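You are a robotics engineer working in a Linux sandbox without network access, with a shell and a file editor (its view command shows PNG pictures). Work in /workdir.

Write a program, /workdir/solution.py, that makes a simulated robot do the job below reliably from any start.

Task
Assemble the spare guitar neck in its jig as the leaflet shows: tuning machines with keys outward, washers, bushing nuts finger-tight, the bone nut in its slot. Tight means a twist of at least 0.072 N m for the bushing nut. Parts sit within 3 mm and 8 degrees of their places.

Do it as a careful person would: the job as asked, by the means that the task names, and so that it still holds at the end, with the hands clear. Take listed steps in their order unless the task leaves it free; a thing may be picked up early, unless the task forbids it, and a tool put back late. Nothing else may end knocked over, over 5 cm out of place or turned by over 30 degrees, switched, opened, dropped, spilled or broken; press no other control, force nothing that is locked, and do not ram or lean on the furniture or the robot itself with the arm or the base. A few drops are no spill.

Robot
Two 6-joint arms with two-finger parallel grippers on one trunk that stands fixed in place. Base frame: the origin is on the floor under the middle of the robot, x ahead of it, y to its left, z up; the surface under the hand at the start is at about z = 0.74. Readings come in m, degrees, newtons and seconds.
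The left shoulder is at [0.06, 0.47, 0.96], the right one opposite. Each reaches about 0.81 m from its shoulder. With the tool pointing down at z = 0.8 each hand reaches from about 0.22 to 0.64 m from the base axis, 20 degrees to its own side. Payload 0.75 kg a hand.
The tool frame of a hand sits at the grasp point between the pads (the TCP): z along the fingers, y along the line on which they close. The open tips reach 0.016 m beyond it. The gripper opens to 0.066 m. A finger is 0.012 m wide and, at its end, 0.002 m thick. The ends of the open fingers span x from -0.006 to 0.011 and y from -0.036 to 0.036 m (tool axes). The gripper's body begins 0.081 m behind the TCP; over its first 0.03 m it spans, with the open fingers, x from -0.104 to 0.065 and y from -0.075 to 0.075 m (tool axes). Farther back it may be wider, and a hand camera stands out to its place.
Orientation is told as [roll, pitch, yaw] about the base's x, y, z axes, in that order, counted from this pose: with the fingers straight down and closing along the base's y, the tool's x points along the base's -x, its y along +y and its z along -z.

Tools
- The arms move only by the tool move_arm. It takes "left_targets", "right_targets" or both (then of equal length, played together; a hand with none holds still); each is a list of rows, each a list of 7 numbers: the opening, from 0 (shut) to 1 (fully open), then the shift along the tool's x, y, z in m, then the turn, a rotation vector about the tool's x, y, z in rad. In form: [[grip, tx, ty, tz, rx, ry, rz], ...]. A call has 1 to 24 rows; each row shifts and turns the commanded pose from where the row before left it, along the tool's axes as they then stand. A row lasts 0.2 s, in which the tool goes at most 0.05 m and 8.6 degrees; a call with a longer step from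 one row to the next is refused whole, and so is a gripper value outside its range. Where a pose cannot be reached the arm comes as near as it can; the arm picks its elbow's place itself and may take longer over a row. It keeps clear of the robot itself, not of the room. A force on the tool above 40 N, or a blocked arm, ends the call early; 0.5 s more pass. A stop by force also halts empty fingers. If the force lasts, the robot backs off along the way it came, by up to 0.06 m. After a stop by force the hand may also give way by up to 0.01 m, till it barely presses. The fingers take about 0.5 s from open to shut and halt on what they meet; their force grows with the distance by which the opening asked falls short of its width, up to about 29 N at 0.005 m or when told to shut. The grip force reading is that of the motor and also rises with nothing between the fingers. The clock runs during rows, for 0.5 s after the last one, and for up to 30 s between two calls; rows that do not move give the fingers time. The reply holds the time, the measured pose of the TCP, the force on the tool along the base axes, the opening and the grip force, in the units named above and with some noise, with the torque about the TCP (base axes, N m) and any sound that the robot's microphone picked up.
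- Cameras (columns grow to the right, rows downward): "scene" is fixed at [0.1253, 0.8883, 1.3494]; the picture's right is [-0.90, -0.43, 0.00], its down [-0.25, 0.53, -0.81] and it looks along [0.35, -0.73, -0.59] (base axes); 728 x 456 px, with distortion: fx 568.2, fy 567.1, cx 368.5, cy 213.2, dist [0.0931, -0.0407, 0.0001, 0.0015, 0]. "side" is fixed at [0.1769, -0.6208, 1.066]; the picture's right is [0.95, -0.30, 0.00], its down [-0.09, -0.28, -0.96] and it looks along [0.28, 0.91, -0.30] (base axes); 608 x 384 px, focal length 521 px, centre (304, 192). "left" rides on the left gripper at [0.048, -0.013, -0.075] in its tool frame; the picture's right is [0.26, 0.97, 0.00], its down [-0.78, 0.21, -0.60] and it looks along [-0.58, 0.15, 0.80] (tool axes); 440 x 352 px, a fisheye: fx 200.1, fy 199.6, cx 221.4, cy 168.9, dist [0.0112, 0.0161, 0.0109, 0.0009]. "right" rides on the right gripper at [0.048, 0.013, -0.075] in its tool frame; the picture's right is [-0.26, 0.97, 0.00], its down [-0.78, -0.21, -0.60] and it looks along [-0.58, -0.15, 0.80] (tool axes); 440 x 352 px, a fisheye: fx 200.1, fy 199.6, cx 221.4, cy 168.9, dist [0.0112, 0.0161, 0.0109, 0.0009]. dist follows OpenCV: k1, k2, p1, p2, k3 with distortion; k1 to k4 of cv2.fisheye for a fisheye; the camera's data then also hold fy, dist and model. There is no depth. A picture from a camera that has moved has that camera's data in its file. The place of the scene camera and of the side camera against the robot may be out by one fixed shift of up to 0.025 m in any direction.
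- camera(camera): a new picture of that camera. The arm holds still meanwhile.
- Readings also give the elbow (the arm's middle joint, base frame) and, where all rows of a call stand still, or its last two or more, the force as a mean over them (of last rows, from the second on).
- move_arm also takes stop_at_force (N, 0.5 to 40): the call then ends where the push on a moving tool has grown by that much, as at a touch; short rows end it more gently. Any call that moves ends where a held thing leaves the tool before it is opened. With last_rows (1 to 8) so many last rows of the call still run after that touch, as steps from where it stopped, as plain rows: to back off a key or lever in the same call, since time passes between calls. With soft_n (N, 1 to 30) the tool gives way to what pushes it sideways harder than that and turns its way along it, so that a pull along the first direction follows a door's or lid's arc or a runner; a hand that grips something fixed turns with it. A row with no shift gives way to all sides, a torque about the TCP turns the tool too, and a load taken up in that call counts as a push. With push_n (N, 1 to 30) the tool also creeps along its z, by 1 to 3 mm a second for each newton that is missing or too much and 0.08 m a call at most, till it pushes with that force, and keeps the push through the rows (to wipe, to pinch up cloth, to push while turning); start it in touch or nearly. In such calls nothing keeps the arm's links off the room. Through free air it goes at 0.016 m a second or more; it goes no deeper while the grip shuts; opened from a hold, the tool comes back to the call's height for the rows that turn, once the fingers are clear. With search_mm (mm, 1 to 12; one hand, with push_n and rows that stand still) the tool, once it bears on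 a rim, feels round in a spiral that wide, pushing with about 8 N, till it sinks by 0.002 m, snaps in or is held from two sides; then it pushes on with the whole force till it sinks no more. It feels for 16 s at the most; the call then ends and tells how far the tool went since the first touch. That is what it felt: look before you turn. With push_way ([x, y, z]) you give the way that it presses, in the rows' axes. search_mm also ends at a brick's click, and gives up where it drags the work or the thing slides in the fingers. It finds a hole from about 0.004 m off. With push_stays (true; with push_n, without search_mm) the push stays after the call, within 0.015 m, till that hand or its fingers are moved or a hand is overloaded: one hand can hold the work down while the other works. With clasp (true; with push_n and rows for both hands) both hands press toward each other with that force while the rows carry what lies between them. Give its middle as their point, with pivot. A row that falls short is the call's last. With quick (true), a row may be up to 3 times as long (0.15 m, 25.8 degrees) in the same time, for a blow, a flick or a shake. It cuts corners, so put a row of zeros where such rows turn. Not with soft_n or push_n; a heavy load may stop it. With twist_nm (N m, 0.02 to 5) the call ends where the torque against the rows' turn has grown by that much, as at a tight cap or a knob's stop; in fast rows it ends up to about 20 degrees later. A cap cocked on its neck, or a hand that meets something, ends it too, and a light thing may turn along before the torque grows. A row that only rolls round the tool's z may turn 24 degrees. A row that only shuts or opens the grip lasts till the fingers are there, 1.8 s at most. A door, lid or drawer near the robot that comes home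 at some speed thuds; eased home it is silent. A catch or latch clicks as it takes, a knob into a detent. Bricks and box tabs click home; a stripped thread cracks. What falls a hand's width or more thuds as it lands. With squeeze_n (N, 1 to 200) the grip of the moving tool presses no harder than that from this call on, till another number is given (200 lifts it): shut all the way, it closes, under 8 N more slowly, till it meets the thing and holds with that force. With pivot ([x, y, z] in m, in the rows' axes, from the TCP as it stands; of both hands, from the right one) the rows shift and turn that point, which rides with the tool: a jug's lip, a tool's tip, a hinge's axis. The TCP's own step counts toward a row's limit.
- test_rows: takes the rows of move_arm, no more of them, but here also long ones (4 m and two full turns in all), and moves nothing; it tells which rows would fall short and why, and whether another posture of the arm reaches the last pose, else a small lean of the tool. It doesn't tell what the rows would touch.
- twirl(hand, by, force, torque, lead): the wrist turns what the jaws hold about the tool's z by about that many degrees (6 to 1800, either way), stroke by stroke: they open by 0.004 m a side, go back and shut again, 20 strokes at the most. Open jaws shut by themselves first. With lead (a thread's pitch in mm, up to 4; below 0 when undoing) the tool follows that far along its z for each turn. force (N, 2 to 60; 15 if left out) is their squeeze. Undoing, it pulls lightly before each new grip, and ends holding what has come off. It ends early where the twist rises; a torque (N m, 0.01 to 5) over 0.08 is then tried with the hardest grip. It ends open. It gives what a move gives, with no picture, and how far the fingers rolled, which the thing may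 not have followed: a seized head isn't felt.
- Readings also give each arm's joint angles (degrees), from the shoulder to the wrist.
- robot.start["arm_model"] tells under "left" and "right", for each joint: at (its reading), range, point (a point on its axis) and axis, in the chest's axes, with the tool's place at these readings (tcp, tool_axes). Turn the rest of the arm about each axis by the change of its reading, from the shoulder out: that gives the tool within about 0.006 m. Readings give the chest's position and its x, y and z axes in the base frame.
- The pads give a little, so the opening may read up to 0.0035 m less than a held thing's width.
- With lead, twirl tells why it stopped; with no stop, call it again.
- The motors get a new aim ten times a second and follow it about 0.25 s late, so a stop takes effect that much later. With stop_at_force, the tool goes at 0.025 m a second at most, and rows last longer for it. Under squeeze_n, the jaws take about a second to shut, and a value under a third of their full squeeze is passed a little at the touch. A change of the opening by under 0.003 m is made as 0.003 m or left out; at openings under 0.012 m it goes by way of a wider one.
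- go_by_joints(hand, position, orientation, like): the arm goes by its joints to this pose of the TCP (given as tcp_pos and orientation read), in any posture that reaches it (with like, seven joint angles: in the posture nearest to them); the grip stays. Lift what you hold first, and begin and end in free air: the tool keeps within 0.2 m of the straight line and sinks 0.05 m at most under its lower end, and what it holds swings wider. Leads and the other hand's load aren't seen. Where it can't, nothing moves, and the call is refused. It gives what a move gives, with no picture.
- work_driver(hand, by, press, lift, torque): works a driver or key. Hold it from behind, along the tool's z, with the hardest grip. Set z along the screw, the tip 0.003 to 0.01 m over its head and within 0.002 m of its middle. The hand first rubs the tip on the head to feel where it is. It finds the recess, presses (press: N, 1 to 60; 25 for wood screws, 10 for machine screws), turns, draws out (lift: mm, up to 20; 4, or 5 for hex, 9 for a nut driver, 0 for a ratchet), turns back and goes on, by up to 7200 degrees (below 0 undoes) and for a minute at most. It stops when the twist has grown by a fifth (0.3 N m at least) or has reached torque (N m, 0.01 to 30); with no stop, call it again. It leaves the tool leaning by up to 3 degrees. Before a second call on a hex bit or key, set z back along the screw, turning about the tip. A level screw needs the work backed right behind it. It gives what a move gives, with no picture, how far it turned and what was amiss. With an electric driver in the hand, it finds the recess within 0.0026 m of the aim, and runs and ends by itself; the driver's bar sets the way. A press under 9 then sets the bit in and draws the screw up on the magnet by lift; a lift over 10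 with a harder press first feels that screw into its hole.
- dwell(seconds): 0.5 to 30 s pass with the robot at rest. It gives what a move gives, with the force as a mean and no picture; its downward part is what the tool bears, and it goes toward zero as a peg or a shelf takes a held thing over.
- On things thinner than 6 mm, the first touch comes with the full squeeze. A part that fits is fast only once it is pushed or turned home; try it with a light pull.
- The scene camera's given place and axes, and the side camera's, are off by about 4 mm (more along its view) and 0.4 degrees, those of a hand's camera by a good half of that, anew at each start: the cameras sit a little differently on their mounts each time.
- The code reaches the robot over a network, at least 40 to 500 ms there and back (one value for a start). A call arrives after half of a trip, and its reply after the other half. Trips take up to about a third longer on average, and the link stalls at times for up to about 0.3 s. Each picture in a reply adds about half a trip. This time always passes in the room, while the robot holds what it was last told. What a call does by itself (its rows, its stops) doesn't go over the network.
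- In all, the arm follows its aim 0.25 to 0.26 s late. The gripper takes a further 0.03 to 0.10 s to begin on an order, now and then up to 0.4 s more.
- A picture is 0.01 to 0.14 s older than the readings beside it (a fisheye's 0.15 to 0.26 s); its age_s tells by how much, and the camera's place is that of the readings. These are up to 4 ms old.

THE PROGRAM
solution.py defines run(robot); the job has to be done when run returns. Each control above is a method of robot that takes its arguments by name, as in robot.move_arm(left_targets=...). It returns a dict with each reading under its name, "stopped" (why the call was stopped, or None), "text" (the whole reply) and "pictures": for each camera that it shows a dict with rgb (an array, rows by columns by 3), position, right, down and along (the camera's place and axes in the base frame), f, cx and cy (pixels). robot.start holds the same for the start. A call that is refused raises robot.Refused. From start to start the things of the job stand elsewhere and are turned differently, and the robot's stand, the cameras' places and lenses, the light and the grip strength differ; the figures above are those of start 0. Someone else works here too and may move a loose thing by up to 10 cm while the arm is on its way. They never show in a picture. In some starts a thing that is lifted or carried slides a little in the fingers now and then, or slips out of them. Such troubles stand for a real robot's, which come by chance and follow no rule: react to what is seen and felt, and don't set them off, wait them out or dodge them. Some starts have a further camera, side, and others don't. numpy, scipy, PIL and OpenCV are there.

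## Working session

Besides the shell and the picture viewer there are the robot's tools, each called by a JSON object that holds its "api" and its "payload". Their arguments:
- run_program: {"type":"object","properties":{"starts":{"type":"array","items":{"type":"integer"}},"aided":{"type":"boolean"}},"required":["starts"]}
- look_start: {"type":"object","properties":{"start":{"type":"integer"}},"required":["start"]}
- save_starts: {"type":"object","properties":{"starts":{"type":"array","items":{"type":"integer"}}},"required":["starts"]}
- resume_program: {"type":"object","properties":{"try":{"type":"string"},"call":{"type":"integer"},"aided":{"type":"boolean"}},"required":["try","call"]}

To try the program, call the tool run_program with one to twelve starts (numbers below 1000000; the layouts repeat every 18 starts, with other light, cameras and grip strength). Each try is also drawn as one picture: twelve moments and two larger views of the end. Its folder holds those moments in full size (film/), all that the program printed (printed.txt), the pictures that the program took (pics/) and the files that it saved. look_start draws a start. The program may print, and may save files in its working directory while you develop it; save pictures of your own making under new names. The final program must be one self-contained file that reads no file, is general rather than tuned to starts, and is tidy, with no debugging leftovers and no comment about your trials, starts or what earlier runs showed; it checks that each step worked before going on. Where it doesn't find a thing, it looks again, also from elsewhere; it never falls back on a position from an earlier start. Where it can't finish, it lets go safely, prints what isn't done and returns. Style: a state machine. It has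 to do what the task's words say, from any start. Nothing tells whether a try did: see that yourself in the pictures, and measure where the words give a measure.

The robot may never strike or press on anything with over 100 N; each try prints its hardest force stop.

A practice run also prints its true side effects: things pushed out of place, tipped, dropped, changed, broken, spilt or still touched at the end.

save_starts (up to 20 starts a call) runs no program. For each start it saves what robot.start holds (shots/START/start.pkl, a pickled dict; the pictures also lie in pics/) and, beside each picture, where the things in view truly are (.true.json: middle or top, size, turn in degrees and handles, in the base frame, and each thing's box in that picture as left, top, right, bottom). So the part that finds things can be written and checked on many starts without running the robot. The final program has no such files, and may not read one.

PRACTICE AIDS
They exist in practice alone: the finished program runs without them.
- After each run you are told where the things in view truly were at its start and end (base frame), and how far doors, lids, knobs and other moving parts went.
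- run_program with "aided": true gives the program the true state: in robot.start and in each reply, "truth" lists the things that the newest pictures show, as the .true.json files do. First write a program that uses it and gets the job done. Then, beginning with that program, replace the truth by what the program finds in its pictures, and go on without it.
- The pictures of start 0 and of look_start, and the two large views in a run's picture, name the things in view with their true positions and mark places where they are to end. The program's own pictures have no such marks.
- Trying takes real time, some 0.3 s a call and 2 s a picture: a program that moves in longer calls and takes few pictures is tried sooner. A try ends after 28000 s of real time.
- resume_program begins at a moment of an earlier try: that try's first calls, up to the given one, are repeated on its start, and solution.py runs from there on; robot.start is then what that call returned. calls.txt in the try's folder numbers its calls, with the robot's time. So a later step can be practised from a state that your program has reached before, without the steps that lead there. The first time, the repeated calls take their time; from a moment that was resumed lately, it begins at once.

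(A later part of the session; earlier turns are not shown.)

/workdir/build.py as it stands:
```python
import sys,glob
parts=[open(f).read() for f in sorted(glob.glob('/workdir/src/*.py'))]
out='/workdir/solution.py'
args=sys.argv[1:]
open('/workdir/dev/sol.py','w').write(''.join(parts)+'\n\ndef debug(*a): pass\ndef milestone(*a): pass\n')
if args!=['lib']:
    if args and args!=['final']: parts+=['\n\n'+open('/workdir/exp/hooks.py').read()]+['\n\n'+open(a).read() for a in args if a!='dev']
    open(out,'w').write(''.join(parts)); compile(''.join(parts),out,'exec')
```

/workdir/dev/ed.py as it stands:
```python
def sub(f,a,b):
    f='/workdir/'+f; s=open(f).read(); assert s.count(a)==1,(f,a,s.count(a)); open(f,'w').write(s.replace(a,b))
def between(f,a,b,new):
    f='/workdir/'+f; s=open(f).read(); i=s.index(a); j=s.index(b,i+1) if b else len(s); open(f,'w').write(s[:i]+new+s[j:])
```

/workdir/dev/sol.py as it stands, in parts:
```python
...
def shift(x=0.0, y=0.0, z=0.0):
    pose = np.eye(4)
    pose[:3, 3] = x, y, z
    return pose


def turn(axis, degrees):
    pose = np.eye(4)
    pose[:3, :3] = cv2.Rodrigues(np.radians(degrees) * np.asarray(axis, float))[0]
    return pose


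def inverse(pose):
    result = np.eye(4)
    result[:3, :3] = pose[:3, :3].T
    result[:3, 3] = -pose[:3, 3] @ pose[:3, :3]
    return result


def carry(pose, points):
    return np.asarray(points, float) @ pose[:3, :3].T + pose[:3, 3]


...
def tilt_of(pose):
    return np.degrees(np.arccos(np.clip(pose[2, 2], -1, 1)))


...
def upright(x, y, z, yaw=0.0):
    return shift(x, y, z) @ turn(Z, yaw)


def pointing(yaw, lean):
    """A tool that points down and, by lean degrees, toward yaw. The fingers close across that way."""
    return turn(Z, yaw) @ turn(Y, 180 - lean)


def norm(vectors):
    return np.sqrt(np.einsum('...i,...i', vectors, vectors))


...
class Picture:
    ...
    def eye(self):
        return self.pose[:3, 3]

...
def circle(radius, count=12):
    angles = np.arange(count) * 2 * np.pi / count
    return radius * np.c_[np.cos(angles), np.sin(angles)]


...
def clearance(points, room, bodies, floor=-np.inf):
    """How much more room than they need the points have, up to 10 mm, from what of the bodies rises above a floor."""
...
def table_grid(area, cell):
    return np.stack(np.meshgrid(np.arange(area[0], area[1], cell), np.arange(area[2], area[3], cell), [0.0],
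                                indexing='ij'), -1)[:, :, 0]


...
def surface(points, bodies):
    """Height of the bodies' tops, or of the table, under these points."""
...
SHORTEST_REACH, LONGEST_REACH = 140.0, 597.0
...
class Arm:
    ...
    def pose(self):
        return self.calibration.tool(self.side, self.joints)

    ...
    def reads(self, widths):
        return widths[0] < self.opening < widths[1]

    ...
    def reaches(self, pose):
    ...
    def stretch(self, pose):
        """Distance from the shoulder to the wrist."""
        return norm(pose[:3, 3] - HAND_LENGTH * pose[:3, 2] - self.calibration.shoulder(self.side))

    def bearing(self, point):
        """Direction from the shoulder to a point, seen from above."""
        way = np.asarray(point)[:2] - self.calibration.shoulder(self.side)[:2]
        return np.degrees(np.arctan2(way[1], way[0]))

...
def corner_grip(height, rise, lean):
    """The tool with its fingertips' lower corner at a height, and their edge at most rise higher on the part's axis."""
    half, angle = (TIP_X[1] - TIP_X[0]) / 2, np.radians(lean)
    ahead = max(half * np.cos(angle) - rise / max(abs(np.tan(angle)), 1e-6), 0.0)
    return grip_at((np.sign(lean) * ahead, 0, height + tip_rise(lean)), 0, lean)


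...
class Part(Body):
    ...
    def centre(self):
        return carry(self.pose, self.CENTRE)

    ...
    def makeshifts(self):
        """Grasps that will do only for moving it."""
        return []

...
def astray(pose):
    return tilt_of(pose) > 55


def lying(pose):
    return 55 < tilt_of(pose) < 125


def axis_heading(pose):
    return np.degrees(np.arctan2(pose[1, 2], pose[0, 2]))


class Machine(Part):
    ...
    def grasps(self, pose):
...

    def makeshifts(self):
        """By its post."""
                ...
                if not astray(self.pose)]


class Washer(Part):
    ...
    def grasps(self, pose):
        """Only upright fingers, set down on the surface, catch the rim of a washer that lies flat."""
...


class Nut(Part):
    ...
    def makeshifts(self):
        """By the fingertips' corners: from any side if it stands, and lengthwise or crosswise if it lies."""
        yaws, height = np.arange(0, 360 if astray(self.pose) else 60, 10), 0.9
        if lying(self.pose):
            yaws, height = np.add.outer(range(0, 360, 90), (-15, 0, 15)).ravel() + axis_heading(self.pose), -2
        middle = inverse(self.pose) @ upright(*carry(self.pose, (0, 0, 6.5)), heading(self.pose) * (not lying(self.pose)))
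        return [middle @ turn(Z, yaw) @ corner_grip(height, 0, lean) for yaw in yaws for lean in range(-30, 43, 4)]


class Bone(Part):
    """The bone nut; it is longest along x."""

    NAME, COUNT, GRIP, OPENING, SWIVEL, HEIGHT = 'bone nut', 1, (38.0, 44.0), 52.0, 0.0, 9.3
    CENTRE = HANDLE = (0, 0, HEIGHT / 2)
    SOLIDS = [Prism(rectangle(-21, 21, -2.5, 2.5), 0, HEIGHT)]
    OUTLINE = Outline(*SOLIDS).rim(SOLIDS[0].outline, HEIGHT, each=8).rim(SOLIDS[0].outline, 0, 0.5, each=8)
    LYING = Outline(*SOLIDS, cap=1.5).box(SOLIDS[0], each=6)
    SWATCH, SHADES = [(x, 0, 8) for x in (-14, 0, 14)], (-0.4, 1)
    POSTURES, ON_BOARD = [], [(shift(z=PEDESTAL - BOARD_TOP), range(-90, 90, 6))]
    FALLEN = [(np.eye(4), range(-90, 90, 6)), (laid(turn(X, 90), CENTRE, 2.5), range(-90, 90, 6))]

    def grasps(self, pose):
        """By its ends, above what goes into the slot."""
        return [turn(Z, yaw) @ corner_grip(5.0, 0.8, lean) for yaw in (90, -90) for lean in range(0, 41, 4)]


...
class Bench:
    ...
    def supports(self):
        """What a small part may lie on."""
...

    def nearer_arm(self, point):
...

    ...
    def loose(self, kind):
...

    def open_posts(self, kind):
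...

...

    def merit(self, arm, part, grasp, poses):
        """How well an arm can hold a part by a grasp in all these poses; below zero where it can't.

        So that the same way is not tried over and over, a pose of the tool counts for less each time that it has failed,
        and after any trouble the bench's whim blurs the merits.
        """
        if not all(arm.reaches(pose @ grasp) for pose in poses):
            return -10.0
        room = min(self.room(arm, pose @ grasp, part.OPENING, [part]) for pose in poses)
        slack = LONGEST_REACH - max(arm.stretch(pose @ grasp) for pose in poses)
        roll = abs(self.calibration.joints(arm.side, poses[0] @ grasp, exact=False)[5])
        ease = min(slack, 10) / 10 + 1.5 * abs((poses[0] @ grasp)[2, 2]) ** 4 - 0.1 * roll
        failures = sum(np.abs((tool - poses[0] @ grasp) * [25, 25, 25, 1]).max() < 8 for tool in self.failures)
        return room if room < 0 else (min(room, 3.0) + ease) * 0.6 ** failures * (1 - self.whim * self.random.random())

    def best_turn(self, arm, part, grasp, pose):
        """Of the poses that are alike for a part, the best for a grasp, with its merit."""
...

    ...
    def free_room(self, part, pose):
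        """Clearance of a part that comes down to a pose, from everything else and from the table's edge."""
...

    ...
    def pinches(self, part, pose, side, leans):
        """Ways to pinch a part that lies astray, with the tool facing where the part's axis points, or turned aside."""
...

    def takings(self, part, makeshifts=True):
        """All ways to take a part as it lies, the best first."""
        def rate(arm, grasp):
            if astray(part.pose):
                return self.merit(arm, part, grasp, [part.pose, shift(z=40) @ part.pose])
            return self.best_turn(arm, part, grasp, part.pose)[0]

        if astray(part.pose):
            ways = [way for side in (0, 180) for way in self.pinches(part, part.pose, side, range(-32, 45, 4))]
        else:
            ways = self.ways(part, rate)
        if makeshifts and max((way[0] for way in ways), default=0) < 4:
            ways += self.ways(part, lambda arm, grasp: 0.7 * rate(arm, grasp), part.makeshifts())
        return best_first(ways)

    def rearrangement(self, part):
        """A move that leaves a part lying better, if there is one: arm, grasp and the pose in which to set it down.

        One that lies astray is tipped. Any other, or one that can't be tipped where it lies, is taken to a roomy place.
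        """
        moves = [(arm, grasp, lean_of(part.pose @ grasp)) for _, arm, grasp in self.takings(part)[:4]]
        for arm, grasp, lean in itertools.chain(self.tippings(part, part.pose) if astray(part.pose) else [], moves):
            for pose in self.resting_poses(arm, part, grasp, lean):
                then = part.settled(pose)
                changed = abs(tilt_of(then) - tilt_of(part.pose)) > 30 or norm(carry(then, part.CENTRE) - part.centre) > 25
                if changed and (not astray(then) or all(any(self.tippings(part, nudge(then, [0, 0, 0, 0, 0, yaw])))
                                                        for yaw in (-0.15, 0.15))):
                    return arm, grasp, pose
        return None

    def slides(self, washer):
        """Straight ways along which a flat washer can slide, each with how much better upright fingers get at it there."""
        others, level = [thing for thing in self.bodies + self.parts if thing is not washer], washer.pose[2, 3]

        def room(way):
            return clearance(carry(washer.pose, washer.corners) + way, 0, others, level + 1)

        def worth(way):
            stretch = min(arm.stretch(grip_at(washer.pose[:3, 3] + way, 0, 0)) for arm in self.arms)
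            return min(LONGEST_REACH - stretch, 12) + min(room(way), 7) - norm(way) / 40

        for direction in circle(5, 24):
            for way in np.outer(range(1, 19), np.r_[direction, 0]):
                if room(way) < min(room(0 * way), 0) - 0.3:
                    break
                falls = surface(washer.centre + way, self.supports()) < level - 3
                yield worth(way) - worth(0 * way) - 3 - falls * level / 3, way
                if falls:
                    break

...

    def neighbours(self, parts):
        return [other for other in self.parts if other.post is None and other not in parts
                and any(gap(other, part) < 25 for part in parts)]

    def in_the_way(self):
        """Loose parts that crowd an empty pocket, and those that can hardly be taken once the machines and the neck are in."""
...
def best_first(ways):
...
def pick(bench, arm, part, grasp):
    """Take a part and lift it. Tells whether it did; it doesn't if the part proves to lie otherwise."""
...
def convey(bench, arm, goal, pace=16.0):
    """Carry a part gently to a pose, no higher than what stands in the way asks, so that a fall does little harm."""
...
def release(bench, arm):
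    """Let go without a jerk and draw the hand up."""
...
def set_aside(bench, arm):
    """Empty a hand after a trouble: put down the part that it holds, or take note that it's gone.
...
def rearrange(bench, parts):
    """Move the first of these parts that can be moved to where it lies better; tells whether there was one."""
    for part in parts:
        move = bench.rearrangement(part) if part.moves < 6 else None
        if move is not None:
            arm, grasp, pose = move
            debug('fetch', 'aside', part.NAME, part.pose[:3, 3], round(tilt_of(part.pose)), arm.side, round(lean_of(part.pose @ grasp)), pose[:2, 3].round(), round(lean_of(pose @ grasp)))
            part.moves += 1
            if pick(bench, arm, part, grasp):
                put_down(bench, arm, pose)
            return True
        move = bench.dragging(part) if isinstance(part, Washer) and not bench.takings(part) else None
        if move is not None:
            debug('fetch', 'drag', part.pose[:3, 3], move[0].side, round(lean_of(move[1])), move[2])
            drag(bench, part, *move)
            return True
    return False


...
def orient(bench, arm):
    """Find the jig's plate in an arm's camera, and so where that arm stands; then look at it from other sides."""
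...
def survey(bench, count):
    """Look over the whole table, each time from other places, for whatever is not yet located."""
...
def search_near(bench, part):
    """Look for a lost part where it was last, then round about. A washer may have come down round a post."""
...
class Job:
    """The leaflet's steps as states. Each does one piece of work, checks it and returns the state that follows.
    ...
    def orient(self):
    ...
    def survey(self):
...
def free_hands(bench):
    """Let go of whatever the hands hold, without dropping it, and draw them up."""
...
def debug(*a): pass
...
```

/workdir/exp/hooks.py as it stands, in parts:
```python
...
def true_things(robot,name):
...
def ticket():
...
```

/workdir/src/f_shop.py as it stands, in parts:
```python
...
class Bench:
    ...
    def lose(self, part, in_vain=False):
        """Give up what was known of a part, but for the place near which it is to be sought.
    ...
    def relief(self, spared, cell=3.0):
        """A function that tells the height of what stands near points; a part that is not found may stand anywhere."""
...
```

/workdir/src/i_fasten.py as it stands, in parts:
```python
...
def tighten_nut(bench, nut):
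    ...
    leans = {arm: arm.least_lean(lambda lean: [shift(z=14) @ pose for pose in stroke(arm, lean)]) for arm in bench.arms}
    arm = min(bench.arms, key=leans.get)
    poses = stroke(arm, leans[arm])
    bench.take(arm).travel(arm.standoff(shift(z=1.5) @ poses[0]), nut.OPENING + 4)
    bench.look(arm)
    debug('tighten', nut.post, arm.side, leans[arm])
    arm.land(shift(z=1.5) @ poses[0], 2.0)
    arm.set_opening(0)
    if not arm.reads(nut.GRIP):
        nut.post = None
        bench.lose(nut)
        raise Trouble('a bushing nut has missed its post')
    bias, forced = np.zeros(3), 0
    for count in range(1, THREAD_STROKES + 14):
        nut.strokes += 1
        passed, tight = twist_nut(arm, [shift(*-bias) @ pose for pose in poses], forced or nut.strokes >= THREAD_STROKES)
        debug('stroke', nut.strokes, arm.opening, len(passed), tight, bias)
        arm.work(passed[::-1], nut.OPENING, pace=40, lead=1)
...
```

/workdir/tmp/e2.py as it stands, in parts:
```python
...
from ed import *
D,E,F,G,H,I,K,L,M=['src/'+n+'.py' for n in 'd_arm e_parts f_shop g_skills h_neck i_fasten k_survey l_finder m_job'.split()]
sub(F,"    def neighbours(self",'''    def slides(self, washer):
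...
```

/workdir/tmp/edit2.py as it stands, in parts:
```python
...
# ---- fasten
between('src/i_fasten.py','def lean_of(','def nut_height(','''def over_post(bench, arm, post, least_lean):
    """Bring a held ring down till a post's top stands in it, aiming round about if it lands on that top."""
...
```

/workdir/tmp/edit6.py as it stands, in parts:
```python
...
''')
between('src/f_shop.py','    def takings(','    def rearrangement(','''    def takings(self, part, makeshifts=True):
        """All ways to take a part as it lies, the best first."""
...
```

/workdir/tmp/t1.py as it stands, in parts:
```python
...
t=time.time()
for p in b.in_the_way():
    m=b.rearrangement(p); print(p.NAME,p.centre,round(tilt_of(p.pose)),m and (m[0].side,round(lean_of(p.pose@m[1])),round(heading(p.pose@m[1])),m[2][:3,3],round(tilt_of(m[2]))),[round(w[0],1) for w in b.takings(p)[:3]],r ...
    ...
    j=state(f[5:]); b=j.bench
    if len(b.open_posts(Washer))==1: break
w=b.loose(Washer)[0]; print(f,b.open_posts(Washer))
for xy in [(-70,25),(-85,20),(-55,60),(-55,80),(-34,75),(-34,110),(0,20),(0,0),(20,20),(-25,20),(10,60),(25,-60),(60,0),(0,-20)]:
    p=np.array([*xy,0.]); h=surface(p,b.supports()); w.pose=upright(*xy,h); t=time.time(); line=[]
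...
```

```bash
cd /workdir && cat > tmp/e3.py <<'EOF'
import sys; sys.path.insert(0,'/workdir/dev')
from ed import *
D,E,F,G,H,I,K,L,M=['src/'+n+'.py' for n in 'd_arm e_parts f_shop g_skills h_neck i_fasten k_survey l_finder m_job'.split()]
between(F,"    def takings(self","    def rearrangement",'''    def takings(self, part, makeshifts=True):
        """All ways to take a part as it lies, the best first."""
        if astray(part.pose):
            ways = [way for side in (0, 180) for way in self.pinches(part, part.pose, side, range(-32, 45, 4))]
        else:
            ways = self.ways(part, lambda arm, grasp: self.best_turn(arm, part, grasp, part.pose)[0])
        if makeshifts and max((way[0] for way in ways), default=0) < 4:
            poses = [part.pose, shift(z=40) @ part.pose]
            ways += self.ways(part, lambda arm, grasp: 0.6 * self.merit(arm, part, grasp, poses, 1.5), part.makeshifts())
        return best_first(ways)

''')
sub(F,"def merit(self, arm, part, grasp, poses):","def merit(self, arm, part, grasp, poses, daring=0.0):")
sub(F,"in all these poses; below zero where it can't.","in all these poses; below zero where it can't, even if it\n        dares to go so much nearer to other things.")
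sub(F,"        return room if room < 0 else (min(room, 3.0) + ease) * 0.6 ** failures * (1 - self.whim * self.random.random())",
"""        if room < -daring:
            return room
        return (min(room, 3.0) + daring + ease) * 0.6 ** failures * (1 - self.whim * self.random.random())""")
between(E,"        yaws, height = np.arange(0, 360 if","\n\nclass Bone",'''        yaws, height = range(0, 360, 10), 1.4 if astray(self.pose) else 0.9
        if lying(self.pose):
            yaws, height = np.add.outer(range(0, 360, 90), (-15, 0, 15)).ravel() + axis_heading(self.pose), -2
        middle = inverse(self.pose) @ shift(*carry(self.pose, (0, 0, 6.5)))
        return [middle @ turn(Z, yaw) @ corner_grip(height + 1, 0, lean) for yaw in yaws for lean in range(-32, 41, 4)]
''')
sub(E,"yaws, height = range(0, 360, 10), 1.4 if astray(self.pose) else 0.9","yaws, height = range(0, 360, 10), 2.2 if astray(self.pose) else 0.7")
sub(E,"corner_grip(height + 1, 0, lean)","corner_grip(height, 0, lean)")
sub('tmp/t1.py',"    if len(b.open_posts(Washer))==1: break","    if len(b.open_posts(Washer))<=2: break\nb.mislaid=set()")
EOF
python3 tmp/e3.py && python3 build.py lib && dev/py tmp/t1.py
```

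```text
bushing nut [64.39 22.53  2.25] 180 ('left', 40, 160, array([-66.,  92.,  12.]), 180) [np.float64(1.8), np.float64(1.8), np.float64(1.2)] 0.7
bushing nut [ 62.57 121.53   9.75] 0 ('left', 16, -167, array([-66., 116.,   0.]), 0) [np.float64(5.3), np.float64(5.1), np.float64(5.0)] 1.0
bushing nut [64.39 22.53  2.25] 180 ('left', 40, 160, array([-66.,  92.,  12.]), 180) [np.float64(1.8), np.float64(1.8), np.float64(1.2)] 2.9
runs/057_start18/state_714.pkl [(23.0, 40.0), (-23.0, -40.0)]
(-70, 25) 0 [('right', 28, [-78.0, 54.0, 0.0]), 'take 5.3'] 0.6
(-85, 20) 0 [('left', 28, [-79.0, -4.0, 0.0]), 'take 3.8'] 0.6
(-55, 60) 0 [('left', 36, [-58.0, 70.0, 0.0]), 'none'] 0.9
(-55, 80) 0 ['none'] 0.4
(-34, 75) 12 ['none'] 8.1
(-34, 110) 12 ['none'] 0.5
(0, 20) 44 [('right', 28, [-0.0, -70.0, 44.0]), 'take 5.1'] 0.6
(0, 0) 44 [('right', 28, [-0.0, -85.0, 44.0]), 'take 5.5'] 1.3
(20, 20) 44 [('right', 28, [-7.0, 68.0, 44.0]), ('left', 28, [-32.0, 68.0, 44.0]), 'none'] 3.5
(-25, 20) 44 [('left', 36, [-38.0, -2.0, 44.0]), ('right', 28, [-38.0, -57.0, 44.0]), 'take 5.5'] 0.8
(10, 60) 44 [('left', 28, [-29.0, 70.0, 44.0]), ('left', 28, [-29.0, 75.0, 44.0]), 'none'] 1.8
(25, -60) 44 [('right', 28, [-14.0, -70.0, 44.0]), 'take 5.5'] 0.6
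(60, 0) 0 ['none'] 2.8
(0, -20) 44 [('right', 28, [-14.0, -73.0, 44.0]), 'take 5.5'] 0.6
```

```bash
cd /workdir && cat > tmp/e4.py <<'EOF'
import sys; sys.path.insert(0,'/workdir/dev')
from ed import *
D,E,F,G,H,I,K,L,M=['src/'+n+'.py' for n in 'd_arm e_parts f_shop g_skills h_neck i_fasten k_survey l_finder m_job'.split()]
between(F,"    def slides(self","    def neighbours",'''    def haven(self, washer):
        """The nearest place, at best on its own level, at which upright fingers could take a flat washer."""
        start, grasp = washer.pose[:3, 3], washer.grasps(np.eye(4))[0]
        places = table_grid((-160, 160, -160, 160), 8.0).reshape(-1, 3) + start
        places[:, 2] = surface(places, self.supports())
        for place in places[np.argsort(norm((places - start) * [1, 1, 4]))]:
            arm = self.nearer_arm(place)
            if (place[2] < start[2] + 1 and arm.stretch(shift(*place) @ grasp) < LONGEST_REACH - 8
                    and np.ptp(surface(place + np.c_[circle(9), np.zeros(12)], self.supports())) < 1
                    and self.free_room(washer, shift(*place + 4 * Z)) > 0
                    and self.best_turn(arm, washer, grasp, shift(*place))[0] > 3.5):
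                return place
        return start

    def slides(self, washer):
        """Straight ways along which a flat washer can slide, each with how much nearer it comes to its haven."""
        others = [thing for thing in self.bodies + self.parts if thing is not washer]
        start, haven = washer.pose[:3, 3], self.haven(washer)

        def room(way):
            return clearance(carry(washer.pose, washer.corners) + way, 0, others, start[2] + 1)

        for direction in circle(4, 36):
            for way in np.outer(range(1, 26), np.r_[direction, 0]):
                if room(way) < min(room(0 * way), 0) - 0.3:
                    break
                levels = surface(start + way + np.c_[circle(4), np.zeros(12)], self.supports())
                left = np.hypot(norm((haven - start - way)[:2]), 4 * np.abs(levels - haven[2]).max())
                yield norm((haven - start) * [1, 1, 4]) - left - 2, way
                if levels.max() < start[2] - 3:
                    break

    def dragging(self, washer):
        """How to drag a flat washer by a fingertip in its hole, if that helps: the arm, the tool's pose and the way."""
        for _, way in best_first(self.slides(washer))[:40]:
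            for lean, yaw, arm in itertools.product((28, 36, 20), (0, 20, -20, 45, -45, 70, -70), self.arms):
                tool = upright(*washer.pose[:3, 3], arm.bearing(washer.centre) + yaw) @ shift(-0.8) @ corner_grip(0, 0, lean)
                poses = [shift(*way * share) @ tool for share in np.linspace(0, 1, 2 + int(norm(way) / 8))]
                if (all(map(arm.reaches, poses + [shift(z=40) @ tool]))
                        and all(self.room(arm, pose, 0, [washer]) > 0 for pose in poses)):
                    return arm, tool, way
        return None

''')
sub(G,"        move = bench.dragging(part) if isinstance(part, Washer) and not bench.takings(part) else None\n",
"        stranded = isinstance(part, Washer) and tilt_of(part.pose) < 10 and not bench.takings(part)\n        move = bench.dragging(part) if stranded else None\n")
sub('tmp/t1.py',"w=b.loose(Washer)[0];","b.parts=[p for p in b.parts if not isinstance(p,Nut)]; w=b.loose(Washer)[0];")
sub('tmp/t1.py',"for p in b.in_the_way():","for p in []:")
sub('tmp/t1.py',"(60,0),(0,-20)]","(60,0),(0,-20),(32,20),(-66,20),(-64,-20),(-52,-58),(-34,-70),(-50,20)]")
EOF
python3 tmp/e4.py && python3 build.py lib && dev/py tmp/t1.py
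```

```text
runs/057_start18/state_714.pkl [(23.0, 40.0), (-23.0, -40.0)]
(-70, 25) 0 [('right', 28, [-78.0, 48.0, 0.0]), 'take 5.3'] 0.5
(-85, 20) 0 [('left', 28, [-79.0, 52.0, 0.0]), 'take 4.7'] 0.5
(-55, 60) 0 [('left', 36, [-70.0, 65.0, 0.0]), 'take 2.6'] 1.0
(-55, 80) 0 [('left', 28, [-71.0, 80.0, 0.0]), 'take 5.5'] 0.7
(-34, 75) 12 ['none'] 4.9
(-34, 110) 12 [('left', 28, [-50.0, 110.0, 0.0]), ('left', 28, [-58.0, 110.0, 0.0]), 'take 4.7'] 1.1
(0, 20) 44 [('right', 28, [-0.0, -60.0, 44.0]), 'take 4.4'] 2.6
(0, 0) 44 [('right', 28, [-10.0, -59.0, 44.0]), 'take 5.1'] 0.6
(20, 20) 44 [('left', 28, [-10.0, -32.0, 44.0]), ('right', 36, [-10.0, -56.0, 44.0]), 'take 4.8'] 1.1
(-25, 20) 44 [('left', 28, [-35.0, 3.0, 44.0]), ('right', 28, [-35.0, -53.0, 44.0]), 'take 5.5'] 2.9
(10, 60) 44 [('left', 36, [10.0, -40.0, 44.0]), ('right', 28, [-11.0, -65.0, 44.0]), 'take 5.3'] 1.6
(25, -60) 44 [('right', 28, [-6.0, -78.0, 44.0]), 'take 5.5'] 0.4
(60, 0) 0 ['none'] 2.8
(0, -20) 44 [('right', 28, [-15.0, -61.0, 44.0]), 'take 5.4'] 0.7
(32, 20) 44 [('left', 28, [-6.0, -2.0, 44.0]), ('right', 28, [-6.0, -58.0, 44.0]), 'take 4.6'] 1.3
(-66, 20) 0 [('left', 28, [-81.0, 2.0, 0.0]), 'take 5.4'] 0.6
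(-64, -20) 0 [('right', 28, [-83.0, -27.0, 0.0]), 'take 4.8'] 1.5
(-52, -58) 0 ['none'] 6.2
(-34, -70) 44 ['take 5.5'] 0.1
(-50, 20) 0 ['none'] 7.3
```

```bash
cd /workdir && python3 - <<'EOF'
import sys; sys.path.insert(0,'/workdir/dev')
from ed import *
sub('src/f_shop.py',"clearance(carry(washer.pose, washer.corners) + way, 0, others, start[2] + 1)","clearance(washer.centre + way + np.c_[circle(8.2, 24), np.zeros(24)], 0, others, start[2] + 1)")
EOF
cat > exp/drag.py <<'EOF'
def let_fall(b,arm,xy,h=12):
    part=arm.load; p=np.array([*xy,0.]); level=float(surface(p,b.supports()))
    level=max(level,(b.relief(part)(p[None])[0] if h>20 else 0))
    for lean in range(0,45,4):
        goal=shift(*xy,level+h)@pointing(arm.bearing(xy),lean)@shift(*-arm.held[:3,3])
        if arm.reaches(goal) and arm.reaches(shift(z=50)@goal): break
    convey(b,arm,goal); part.pose=arm.load_pose; release(b,arm); b.lose(part)
def experiment(robot):
    job=Job(robot); b=job.bench; k=ticket()
    job.orient(); job.survey()
    if k%4==1:
        for part in list(b.in_the_way()):
            if astray(part.pose):
                try:
                    for i in range(3):
                        if astray(part.pose): rearrange(b,[part])
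                except Trouble as t: debug('TROUBLE',repr(t)); free_hands(b)
    places=[[(-66,25),(0,85),(-62,10)],[(-60,30),(20,-72)],[(20,90),(-70,20),(-56,40)],[(-58,20),(-20,75),(60,70)]][k%4]
    for xy in places:
        try:
            ways=[(w,b.takings(w)) for w in b.loose(Washer)]
            w,ways=max(ways,key=lambda e:e[1][0][0] if e[1] else 0); _,arm,grasp=ways[0]
            if not pick(b,arm,w,grasp): continue
            let_fall(b,arm,xy); search_near(b,b.lost.pop())
            for i in range(4):
                w=min(b.loose(Washer),key=lambda w:norm(w.centre[:2]-xy))
                t=min(true_things(robot,'washer'),key=lambda t:norm(t['pose'][:2,3]-w.centre[:2]))
                print(xy,'at',w.pose[:3,3].round(),'true',t['pose'][:3,3].round(),'t',round(robot.clock))
                if b.takings(w): print('takable'); break
                if not rearrange(b,[w]): print('no way'); break
            if b.takings(w):
                _,arm,grasp=b.takings(w)[0]
                if pick(b,arm,w,grasp): set_aside(b,arm); print('picked')
        except Trouble as t:
            print('TROUBLE',repr(t)); debug('TROUBLE',repr(t)); free_hands(b)
            while b.lost: search_near(b,b.lost.pop())
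EOF
rm -rf tmp/tickets; mkdir -p tmp/tickets; python3 build.py exp/drag.py && (timeout 280 dev/py dev/mock.py 048_start11 048_start23 049_start56 049_start76 2>&1 | tail)
```

```text
start11 found [6, 1, 6, 6] inverted 2 left 3 picks 26 cpu 30 t 1278 {} ["TROUBLE nuts Trouble('a bushing nut has missed its post')"] [('bo', -135.0, -78.0, -1, 0)]
start23 found [6, 1, 6, 5] inverted 0 left 7 picks 21 cpu 22 t 980 {} ["TROUBLE nuts Trouble('a bushing nut has missed its post')"] [('bu', -72.0, 177.0, 1, 0), ('bu', 29.0, -108.0, 31, 0), ('bu', -66.0, 140.0, -50, 0), ('bo', -134.0, -78.0, 0, 0)]
start56 found [6, 1, 6, 6] inverted 0 left 2 picks 26 cpu 33 t 1264 {('machines', 'left', 5): 7} ["TROUBLE nuts Trouble('a bushing nut has missed its post')"] [('bo', -135.0, -78.0, 0, 0)]
start76 found [6, 1, 6, 6] inverted 0 left 2 picks 23 cpu 21 t 1174 {} ["TROUBLE nuts Trouble('a bushing nut has missed its post')"] [('bo', -134.0, -77.0, 0, 0)]
```

```bash
cd /workdir && python3 - <<'EOF'
import sys; sys.path.insert(0,'/workdir/dev')
from ed import *
sub('src/i_fasten.py',"    if not arm.reads(nut.GRIP):\n","    if arm.opening < nut.GRIP[0]:\n")
EOF
python3 build.py exp/drag.py; (nohup dev/py dev/mock.py 048_start11 048_start23 049_start56 049_start76 048_start3 048_start7 049_start96 049_start116 049_start154 049_start174 049_start193 049_start212 049_start231 049_start269 > tmp/mock.out 2>&1 &)
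```

```text
(no output)
```

{"api": "run_program", "payload": {"starts": [37,55,73,91], "aided": true}}

```text
start 37: the program ran to its end; ended at 361 s after 257 calls; force stops 0; side effects: none; picture: runs/058_start37/film.png
truly, at the start (base frame, m): guitar neck middle [0.633, 0.215, 0.775], turned -90.0 degrees; tuning machine middle [0.374, 0.491, 0.76], turned -99.0 degrees; washer middle [0.407, 0.128, 0.749], turned -88.0 degrees; tuning machine middle [0.338, 0.353, 0.76], turned 160.0 degrees; washer middle [0.382, 0.087, 0.749], turned -95.0 degrees; tuning machine middle [0.407, 0.416, 0.76], turned 86.0 degrees; washer middle [0.376, 0.044, 0.749], turned -96.0 degrees; tuning machine middle [0.398, 0.328, 0.76], turned -163.0 degrees; washer middle [0.372, -0.011, 0.749], turned -92.0 degrees; tuning machine middle [0.366, 0.255, 0.76], turned -134.0 degrees; washer middle [0.417, -0.026, 0.749], turned -90.0 degrees; tuning machine middle [0.461, 0.479, 0.76], turned -169.0 degrees; washer middle [0.377, -0.071, 0.749], turned -81.0 degrees; bone nut middle [0.383, -0.103, 0.76], turned -90.0 degrees; bushing nut middle [0.458, 0.282, 0.746], turned 149.0 degrees; bushing nut middle [0.58, 0.096, 0.746], turned -104.0 degrees
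truly, at the end (base frame, m): guitar neck middle [0.633, 0.215, 0.775], turned -90.0 degrees; tuning machine middle [0.374, 0.491, 0.76], turned -99.0 degrees; washer middle [0.407, 0.128, 0.749], turned -88.0 degrees; tuning machine middle [0.338, 0.353, 0.76], turned 160.0 degrees; washer middle [0.44, 0.005, 0.741], turned -138.0 degrees; tuning machine middle [0.407, 0.416, 0.76], turned 86.0 degrees; washer middle [0.523, 0.088, 0.753], turned -106.0 degrees; tuning machine middle [0.398, 0.328, 0.76], turned -163.0 degrees; washer middle [0.372, -0.011, 0.749], turned -92.0 degrees; tuning machine middle [0.366, 0.255, 0.76], turned -134.0 degrees; washer middle [0.413, -0.017, 0.749], turned -89.0 degrees; tuning machine middle [0.461, 0.479, 0.76], turned -169.0 degrees; washer middle [0.377, -0.071, 0.749], turned -81.0 degrees; bone nut middle [0.383, -0.103, 0.76], turned -90.0 degrees; bushing nut middle [0.458, 0.282, 0.746], turned 149.0 degrees; bushing nut middle [0.6, 0.128, 0.746], turned -99.0 degrees
(20, 90) at [20. 94. 12.] true [21. 94. 13.] t 151
(20, 90) at [ 13. 101.  12.] true [ 14. 101.  13.] t 173
(20, 90) at [  5. 113.  12.] true [  5. 113.  13.] t 204
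takable
TROUBLE Trouble('the fingers have missed a washer')
(-70, 20) at [-72.  22.  -0.] true [-71.  22.   1.] t 271
(-70, 20) at [-79.  43.   0.] true [-79.  43.   1.] t 302
takable
TROUBLE Trouble('the fingers have missed a washer')
TROUBLE Stopped('stopped in row 3 (right hand): the held thing left the tool; the commanded pose is now the measured one')

start 55: the program ran to its end; ended at 378 s after 270 calls; force stops 0; side effects: none; picture: runs/058_start55/film.png
truly, at the start (base frame, m): guitar neck middle [0.633, 0.215, 0.775], turned -90.0 degrees; tuning machine middle [0.374, 0.491, 0.76], turned -99.0 degrees; washer middle [0.407, 0.128, 0.749], turned -88.0 degrees; tuning machine middle [0.338, 0.353, 0.76], turned 160.0 degrees; washer middle [0.382, 0.087, 0.749], turned -95.0 degrees; tuning machine middle [0.407, 0.416, 0.76], turned 86.0 degrees; washer middle [0.376, 0.044, 0.749], turned -96.0 degrees; tuning machine middle [0.398, 0.328, 0.76], turned -163.0 degrees; washer middle [0.372, -0.011, 0.749], turned -92.0 degrees; tuning machine middle [0.366, 0.255, 0.76], turned -134.0 degrees; washer middle [0.417, -0.026, 0.749], turned -90.0 degrees; tuning machine middle [0.461, 0.479, 0.76], turned -169.0 degrees; washer middle [0.377, -0.071, 0.749], turned -81.0 degrees; bone nut middle [0.383, -0.103, 0.76], turned -90.0 degrees; bushing nut middle [0.458, 0.282, 0.746], turned 149.0 degrees; bushing nut middle [0.58, 0.096, 0.746], turned -104.0 degrees
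truly, at the end (base frame, m): guitar neck middle [0.633, 0.215, 0.775], turned -90.0 degrees; tuning machine middle [0.374, 0.491, 0.76], turned -99.0 degrees; washer middle [0.407, 0.128, 0.749], turned -88.0 degrees; tuning machine middle [0.338, 0.353, 0.76], turned 160.0 degrees; washer middle [0.532, -0.109, 0.747], turned -23.0 degrees; tuning machine middle [0.407, 0.416, 0.76], turned 86.0 degrees; washer middle [0.376, 0.044, 0.749], turned -96.0 degrees; tuning machine middle [0.398, 0.328, 0.76], turned -163.0 degrees; washer middle [0.372, -0.011, 0.749], turned -92.0 degrees; tuning machine middle [0.366, 0.255, 0.76], turned -134.0 degrees; washer middle [0.452, -0.101, 0.741], turned -71.0 degrees; tuning machine middle [0.461, 0.479, 0.76], turned -169.0 degrees; washer middle [0.377, -0.071, 0.749], turned -81.0 degrees; bone nut middle [0.383, -0.103, 0.76], turned -90.0 degrees; bushing nut middle [0.458, 0.282, 0.746], turned 149.0 degrees; bushing nut middle [0.58, 0.096, 0.746], turned -104.0 degrees
(-60, 30) at [-62.  33.   0.] true [-62.  33.   1.] t 200
(-60, 30) at [-78.  47.   0.] true [-77.  47.   1.] t 227
takable
picked
(20, -72) at [ 22. -74.  12.] true [ 23. -75.  13.] t 308
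(20, -72) at [-100.   -1.    8.] true [-100.   -1.    9.] t 347
takable
picked

start 73: the program ran to its end; ended at 533 s after 359 calls; force stops 0; side effects: none; picture: runs/058_start73/film.png
truly, at the start (base frame, m): guitar neck middle [0.633, 0.215, 0.775], turned -90.0 degrees; tuning machine middle [0.374, 0.491, 0.76], turned -99.0 degrees; washer middle [0.407, 0.128, 0.749], turned -88.0 degrees; tuning machine middle [0.338, 0.353, 0.76], turned 160.0 degrees; washer middle [0.382, 0.087, 0.749], turned -95.0 degrees; tuning machine middle [0.407, 0.416, 0.76], turned 86.0 degrees; washer middle [0.376, 0.044, 0.749], turned -96.0 degrees; tuning machine middle [0.398, 0.328, 0.76], turned -163.0 degrees; washer middle [0.372, -0.011, 0.749], turned -92.0 degrees; tuning machine middle [0.366, 0.255, 0.76], turned -134.0 degrees; washer middle [0.417, -0.026, 0.749], turned -90.0 degrees; tuning machine middle [0.461, 0.479, 0.76], turned -169.0 degrees; washer middle [0.377, -0.071, 0.749], turned -81.0 degrees; bone nut middle [0.383, -0.103, 0.76], turned -90.0 degrees; bushing nut middle [0.458, 0.282, 0.746], turned 149.0 degrees; bushing nut middle [0.58, 0.096, 0.746], turned -104.0 degrees
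truly, at the end (base frame, m): guitar neck middle [0.633, 0.215, 0.775], turned -90.0 degrees; tuning machine middle [0.374, 0.491, 0.76], turned -99.0 degrees; washer middle [0.407, 0.128, 0.749], turned -88.0 degrees; tuning machine middle [0.338, 0.353, 0.76], turned 160.0 degrees; washer middle [0.452, -0.101, 0.741], turned 67.0 degrees; tuning machine middle [0.407, 0.416, 0.76], turned 86.0 degrees; washer middle [0.49, 0.067, 0.753], turned -120.0 degrees; tuning machine middle [0.398, 0.328, 0.76], turned -163.0 degrees; washer middle [0.372, -0.011, 0.749], turned -92.0 degrees; tuning machine middle [0.366, 0.255, 0.76], turned -134.0 degrees; washer middle [0.573, 0.055, 0.741], turned -69.0 degrees; tuning machine middle [0.461, 0.479, 0.76], turned -169.0 degrees; washer middle [0.377, -0.071, 0.749], turned -81.0 degrees; bone nut middle [0.383, -0.103, 0.76], turned -90.0 degrees; bushing nut middle [0.458, 0.282, 0.746], turned 149.0 degrees; bushing nut middle [0.58, 0.096, 0.746], turned -104.0 degrees
(-58, 20) at [-60.  21.  -0.] true [-60.  21.   1.] t 177
(-58, 20) at [-71.   2.  -0.] true [-70.   2.   1.] t 220
takable
picked
(-20, 75) at [-19.  75.  12.] true [-19.  75.  13.] t 296
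(-20, 75) at [-100.   -1.    8.] true [-100.   -1.    9.] t 343
takable
picked
(60, 70) at [62. 75. -0.] true [64. 75.  1.] t 414
(60, 70) at [64. 77.  0.] true [66. 77.  1.] t 446
(60, 70) at [59. 77. -0.] true [60. 77.  1.] t 476
(60, 70) at [56. 81. -0.] true [56. 80.  1.] t 532
no way

start 91: the program ran to its end; ended at 456 s after 307 calls; force stops 0; side effects: none; picture: runs/058_start91/film.png
truly, at the start (base frame, m): guitar neck middle [0.633, 0.215, 0.775], turned -90.0 degrees; tuning machine middle [0.374, 0.491, 0.76], turned -99.0 degrees; washer middle [0.407, 0.128, 0.749], turned -88.0 degrees; tuning machine middle [0.338, 0.353, 0.76], turned 160.0 degrees; washer middle [0.382, 0.087, 0.749], turned -95.0 degrees; tuning machine middle [0.407, 0.416, 0.76], turned 86.0 degrees; washer middle [0.376, 0.044, 0.749], turned -96.0 degrees; tuning machine middle [0.398, 0.328, 0.76], turned -163.0 degrees; washer middle [0.372, -0.011, 0.749], turned -92.0 degrees; tuning machine middle [0.366, 0.255, 0.76], turned -134.0 degrees; washer middle [0.417, -0.026, 0.749], turned -90.0 degrees; tuning machine middle [0.461, 0.479, 0.76], turned -169.0 degrees; washer middle [0.377, -0.071, 0.749], turned -81.0 degrees; bone nut middle [0.383, -0.103, 0.76], turned -90.0 degrees; bushing nut middle [0.458, 0.282, 0.746], turned 149.0 degrees; bushing nut middle [0.58, 0.096, 0.746], turned -104.0 degrees
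truly, at the end (base frame, m): guitar neck middle [0.633, 0.215, 0.775], turned -90.0 degrees; tuning machine middle [0.374, 0.491, 0.76], turned -99.0 degrees; washer middle [0.407, 0.128, 0.749], turned -88.0 degrees; tuning machine middle [0.338, 0.353, 0.76], turned 160.0 degrees; washer middle [0.441, 0.023, 0.741], turned -123.0 degrees; tuning machine middle [0.407, 0.416, 0.76], turned 86.0 degrees; washer middle [0.452, -0.101, 0.741], turned -128.0 degrees; tuning machine middle [0.398, 0.328, 0.76], turned -163.0 degrees; washer middle [0.372, -0.011, 0.749], turned -92.0 degrees; tuning machine middle [0.366, 0.255, 0.76], turned -134.0 degrees; washer middle [0.417, -0.026, 0.749], turned -90.0 degrees; tuning machine middle [0.461, 0.479, 0.76], turned -169.0 degrees; washer middle [0.377, -0.071, 0.749], turned -81.0 degrees; bone nut middle [0.383, -0.103, 0.76], turned -90.0 degrees; bushing nut middle [0.458, 0.282, 0.746], turned 149.0 degrees; bushing nut middle [0.58, 0.096, 0.746], turned -104.0 degrees
(-66, 25) at [-69.  27.  -0.] true [-68.  27.   1.] t 162
(-66, 25) at [-76.  47.   0.] true [-76.  47.   1.] t 196
takable
TROUBLE Trouble('the fingers have missed a washer')
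(0, 85) at [-1. 86. 12.] true [-1. 85. 13.] t 270
(0, 85) at [-14.  94.  12.] true [-13.  93.  13.] t 302
takable
picked
(-62, 10) at [-65.  11.  -0.] true [-64.  10.   1.] t 380
(-62, 10) at [-66.   5.  -0.] true [-66.   5.   1.] t 412
takable
picked
```

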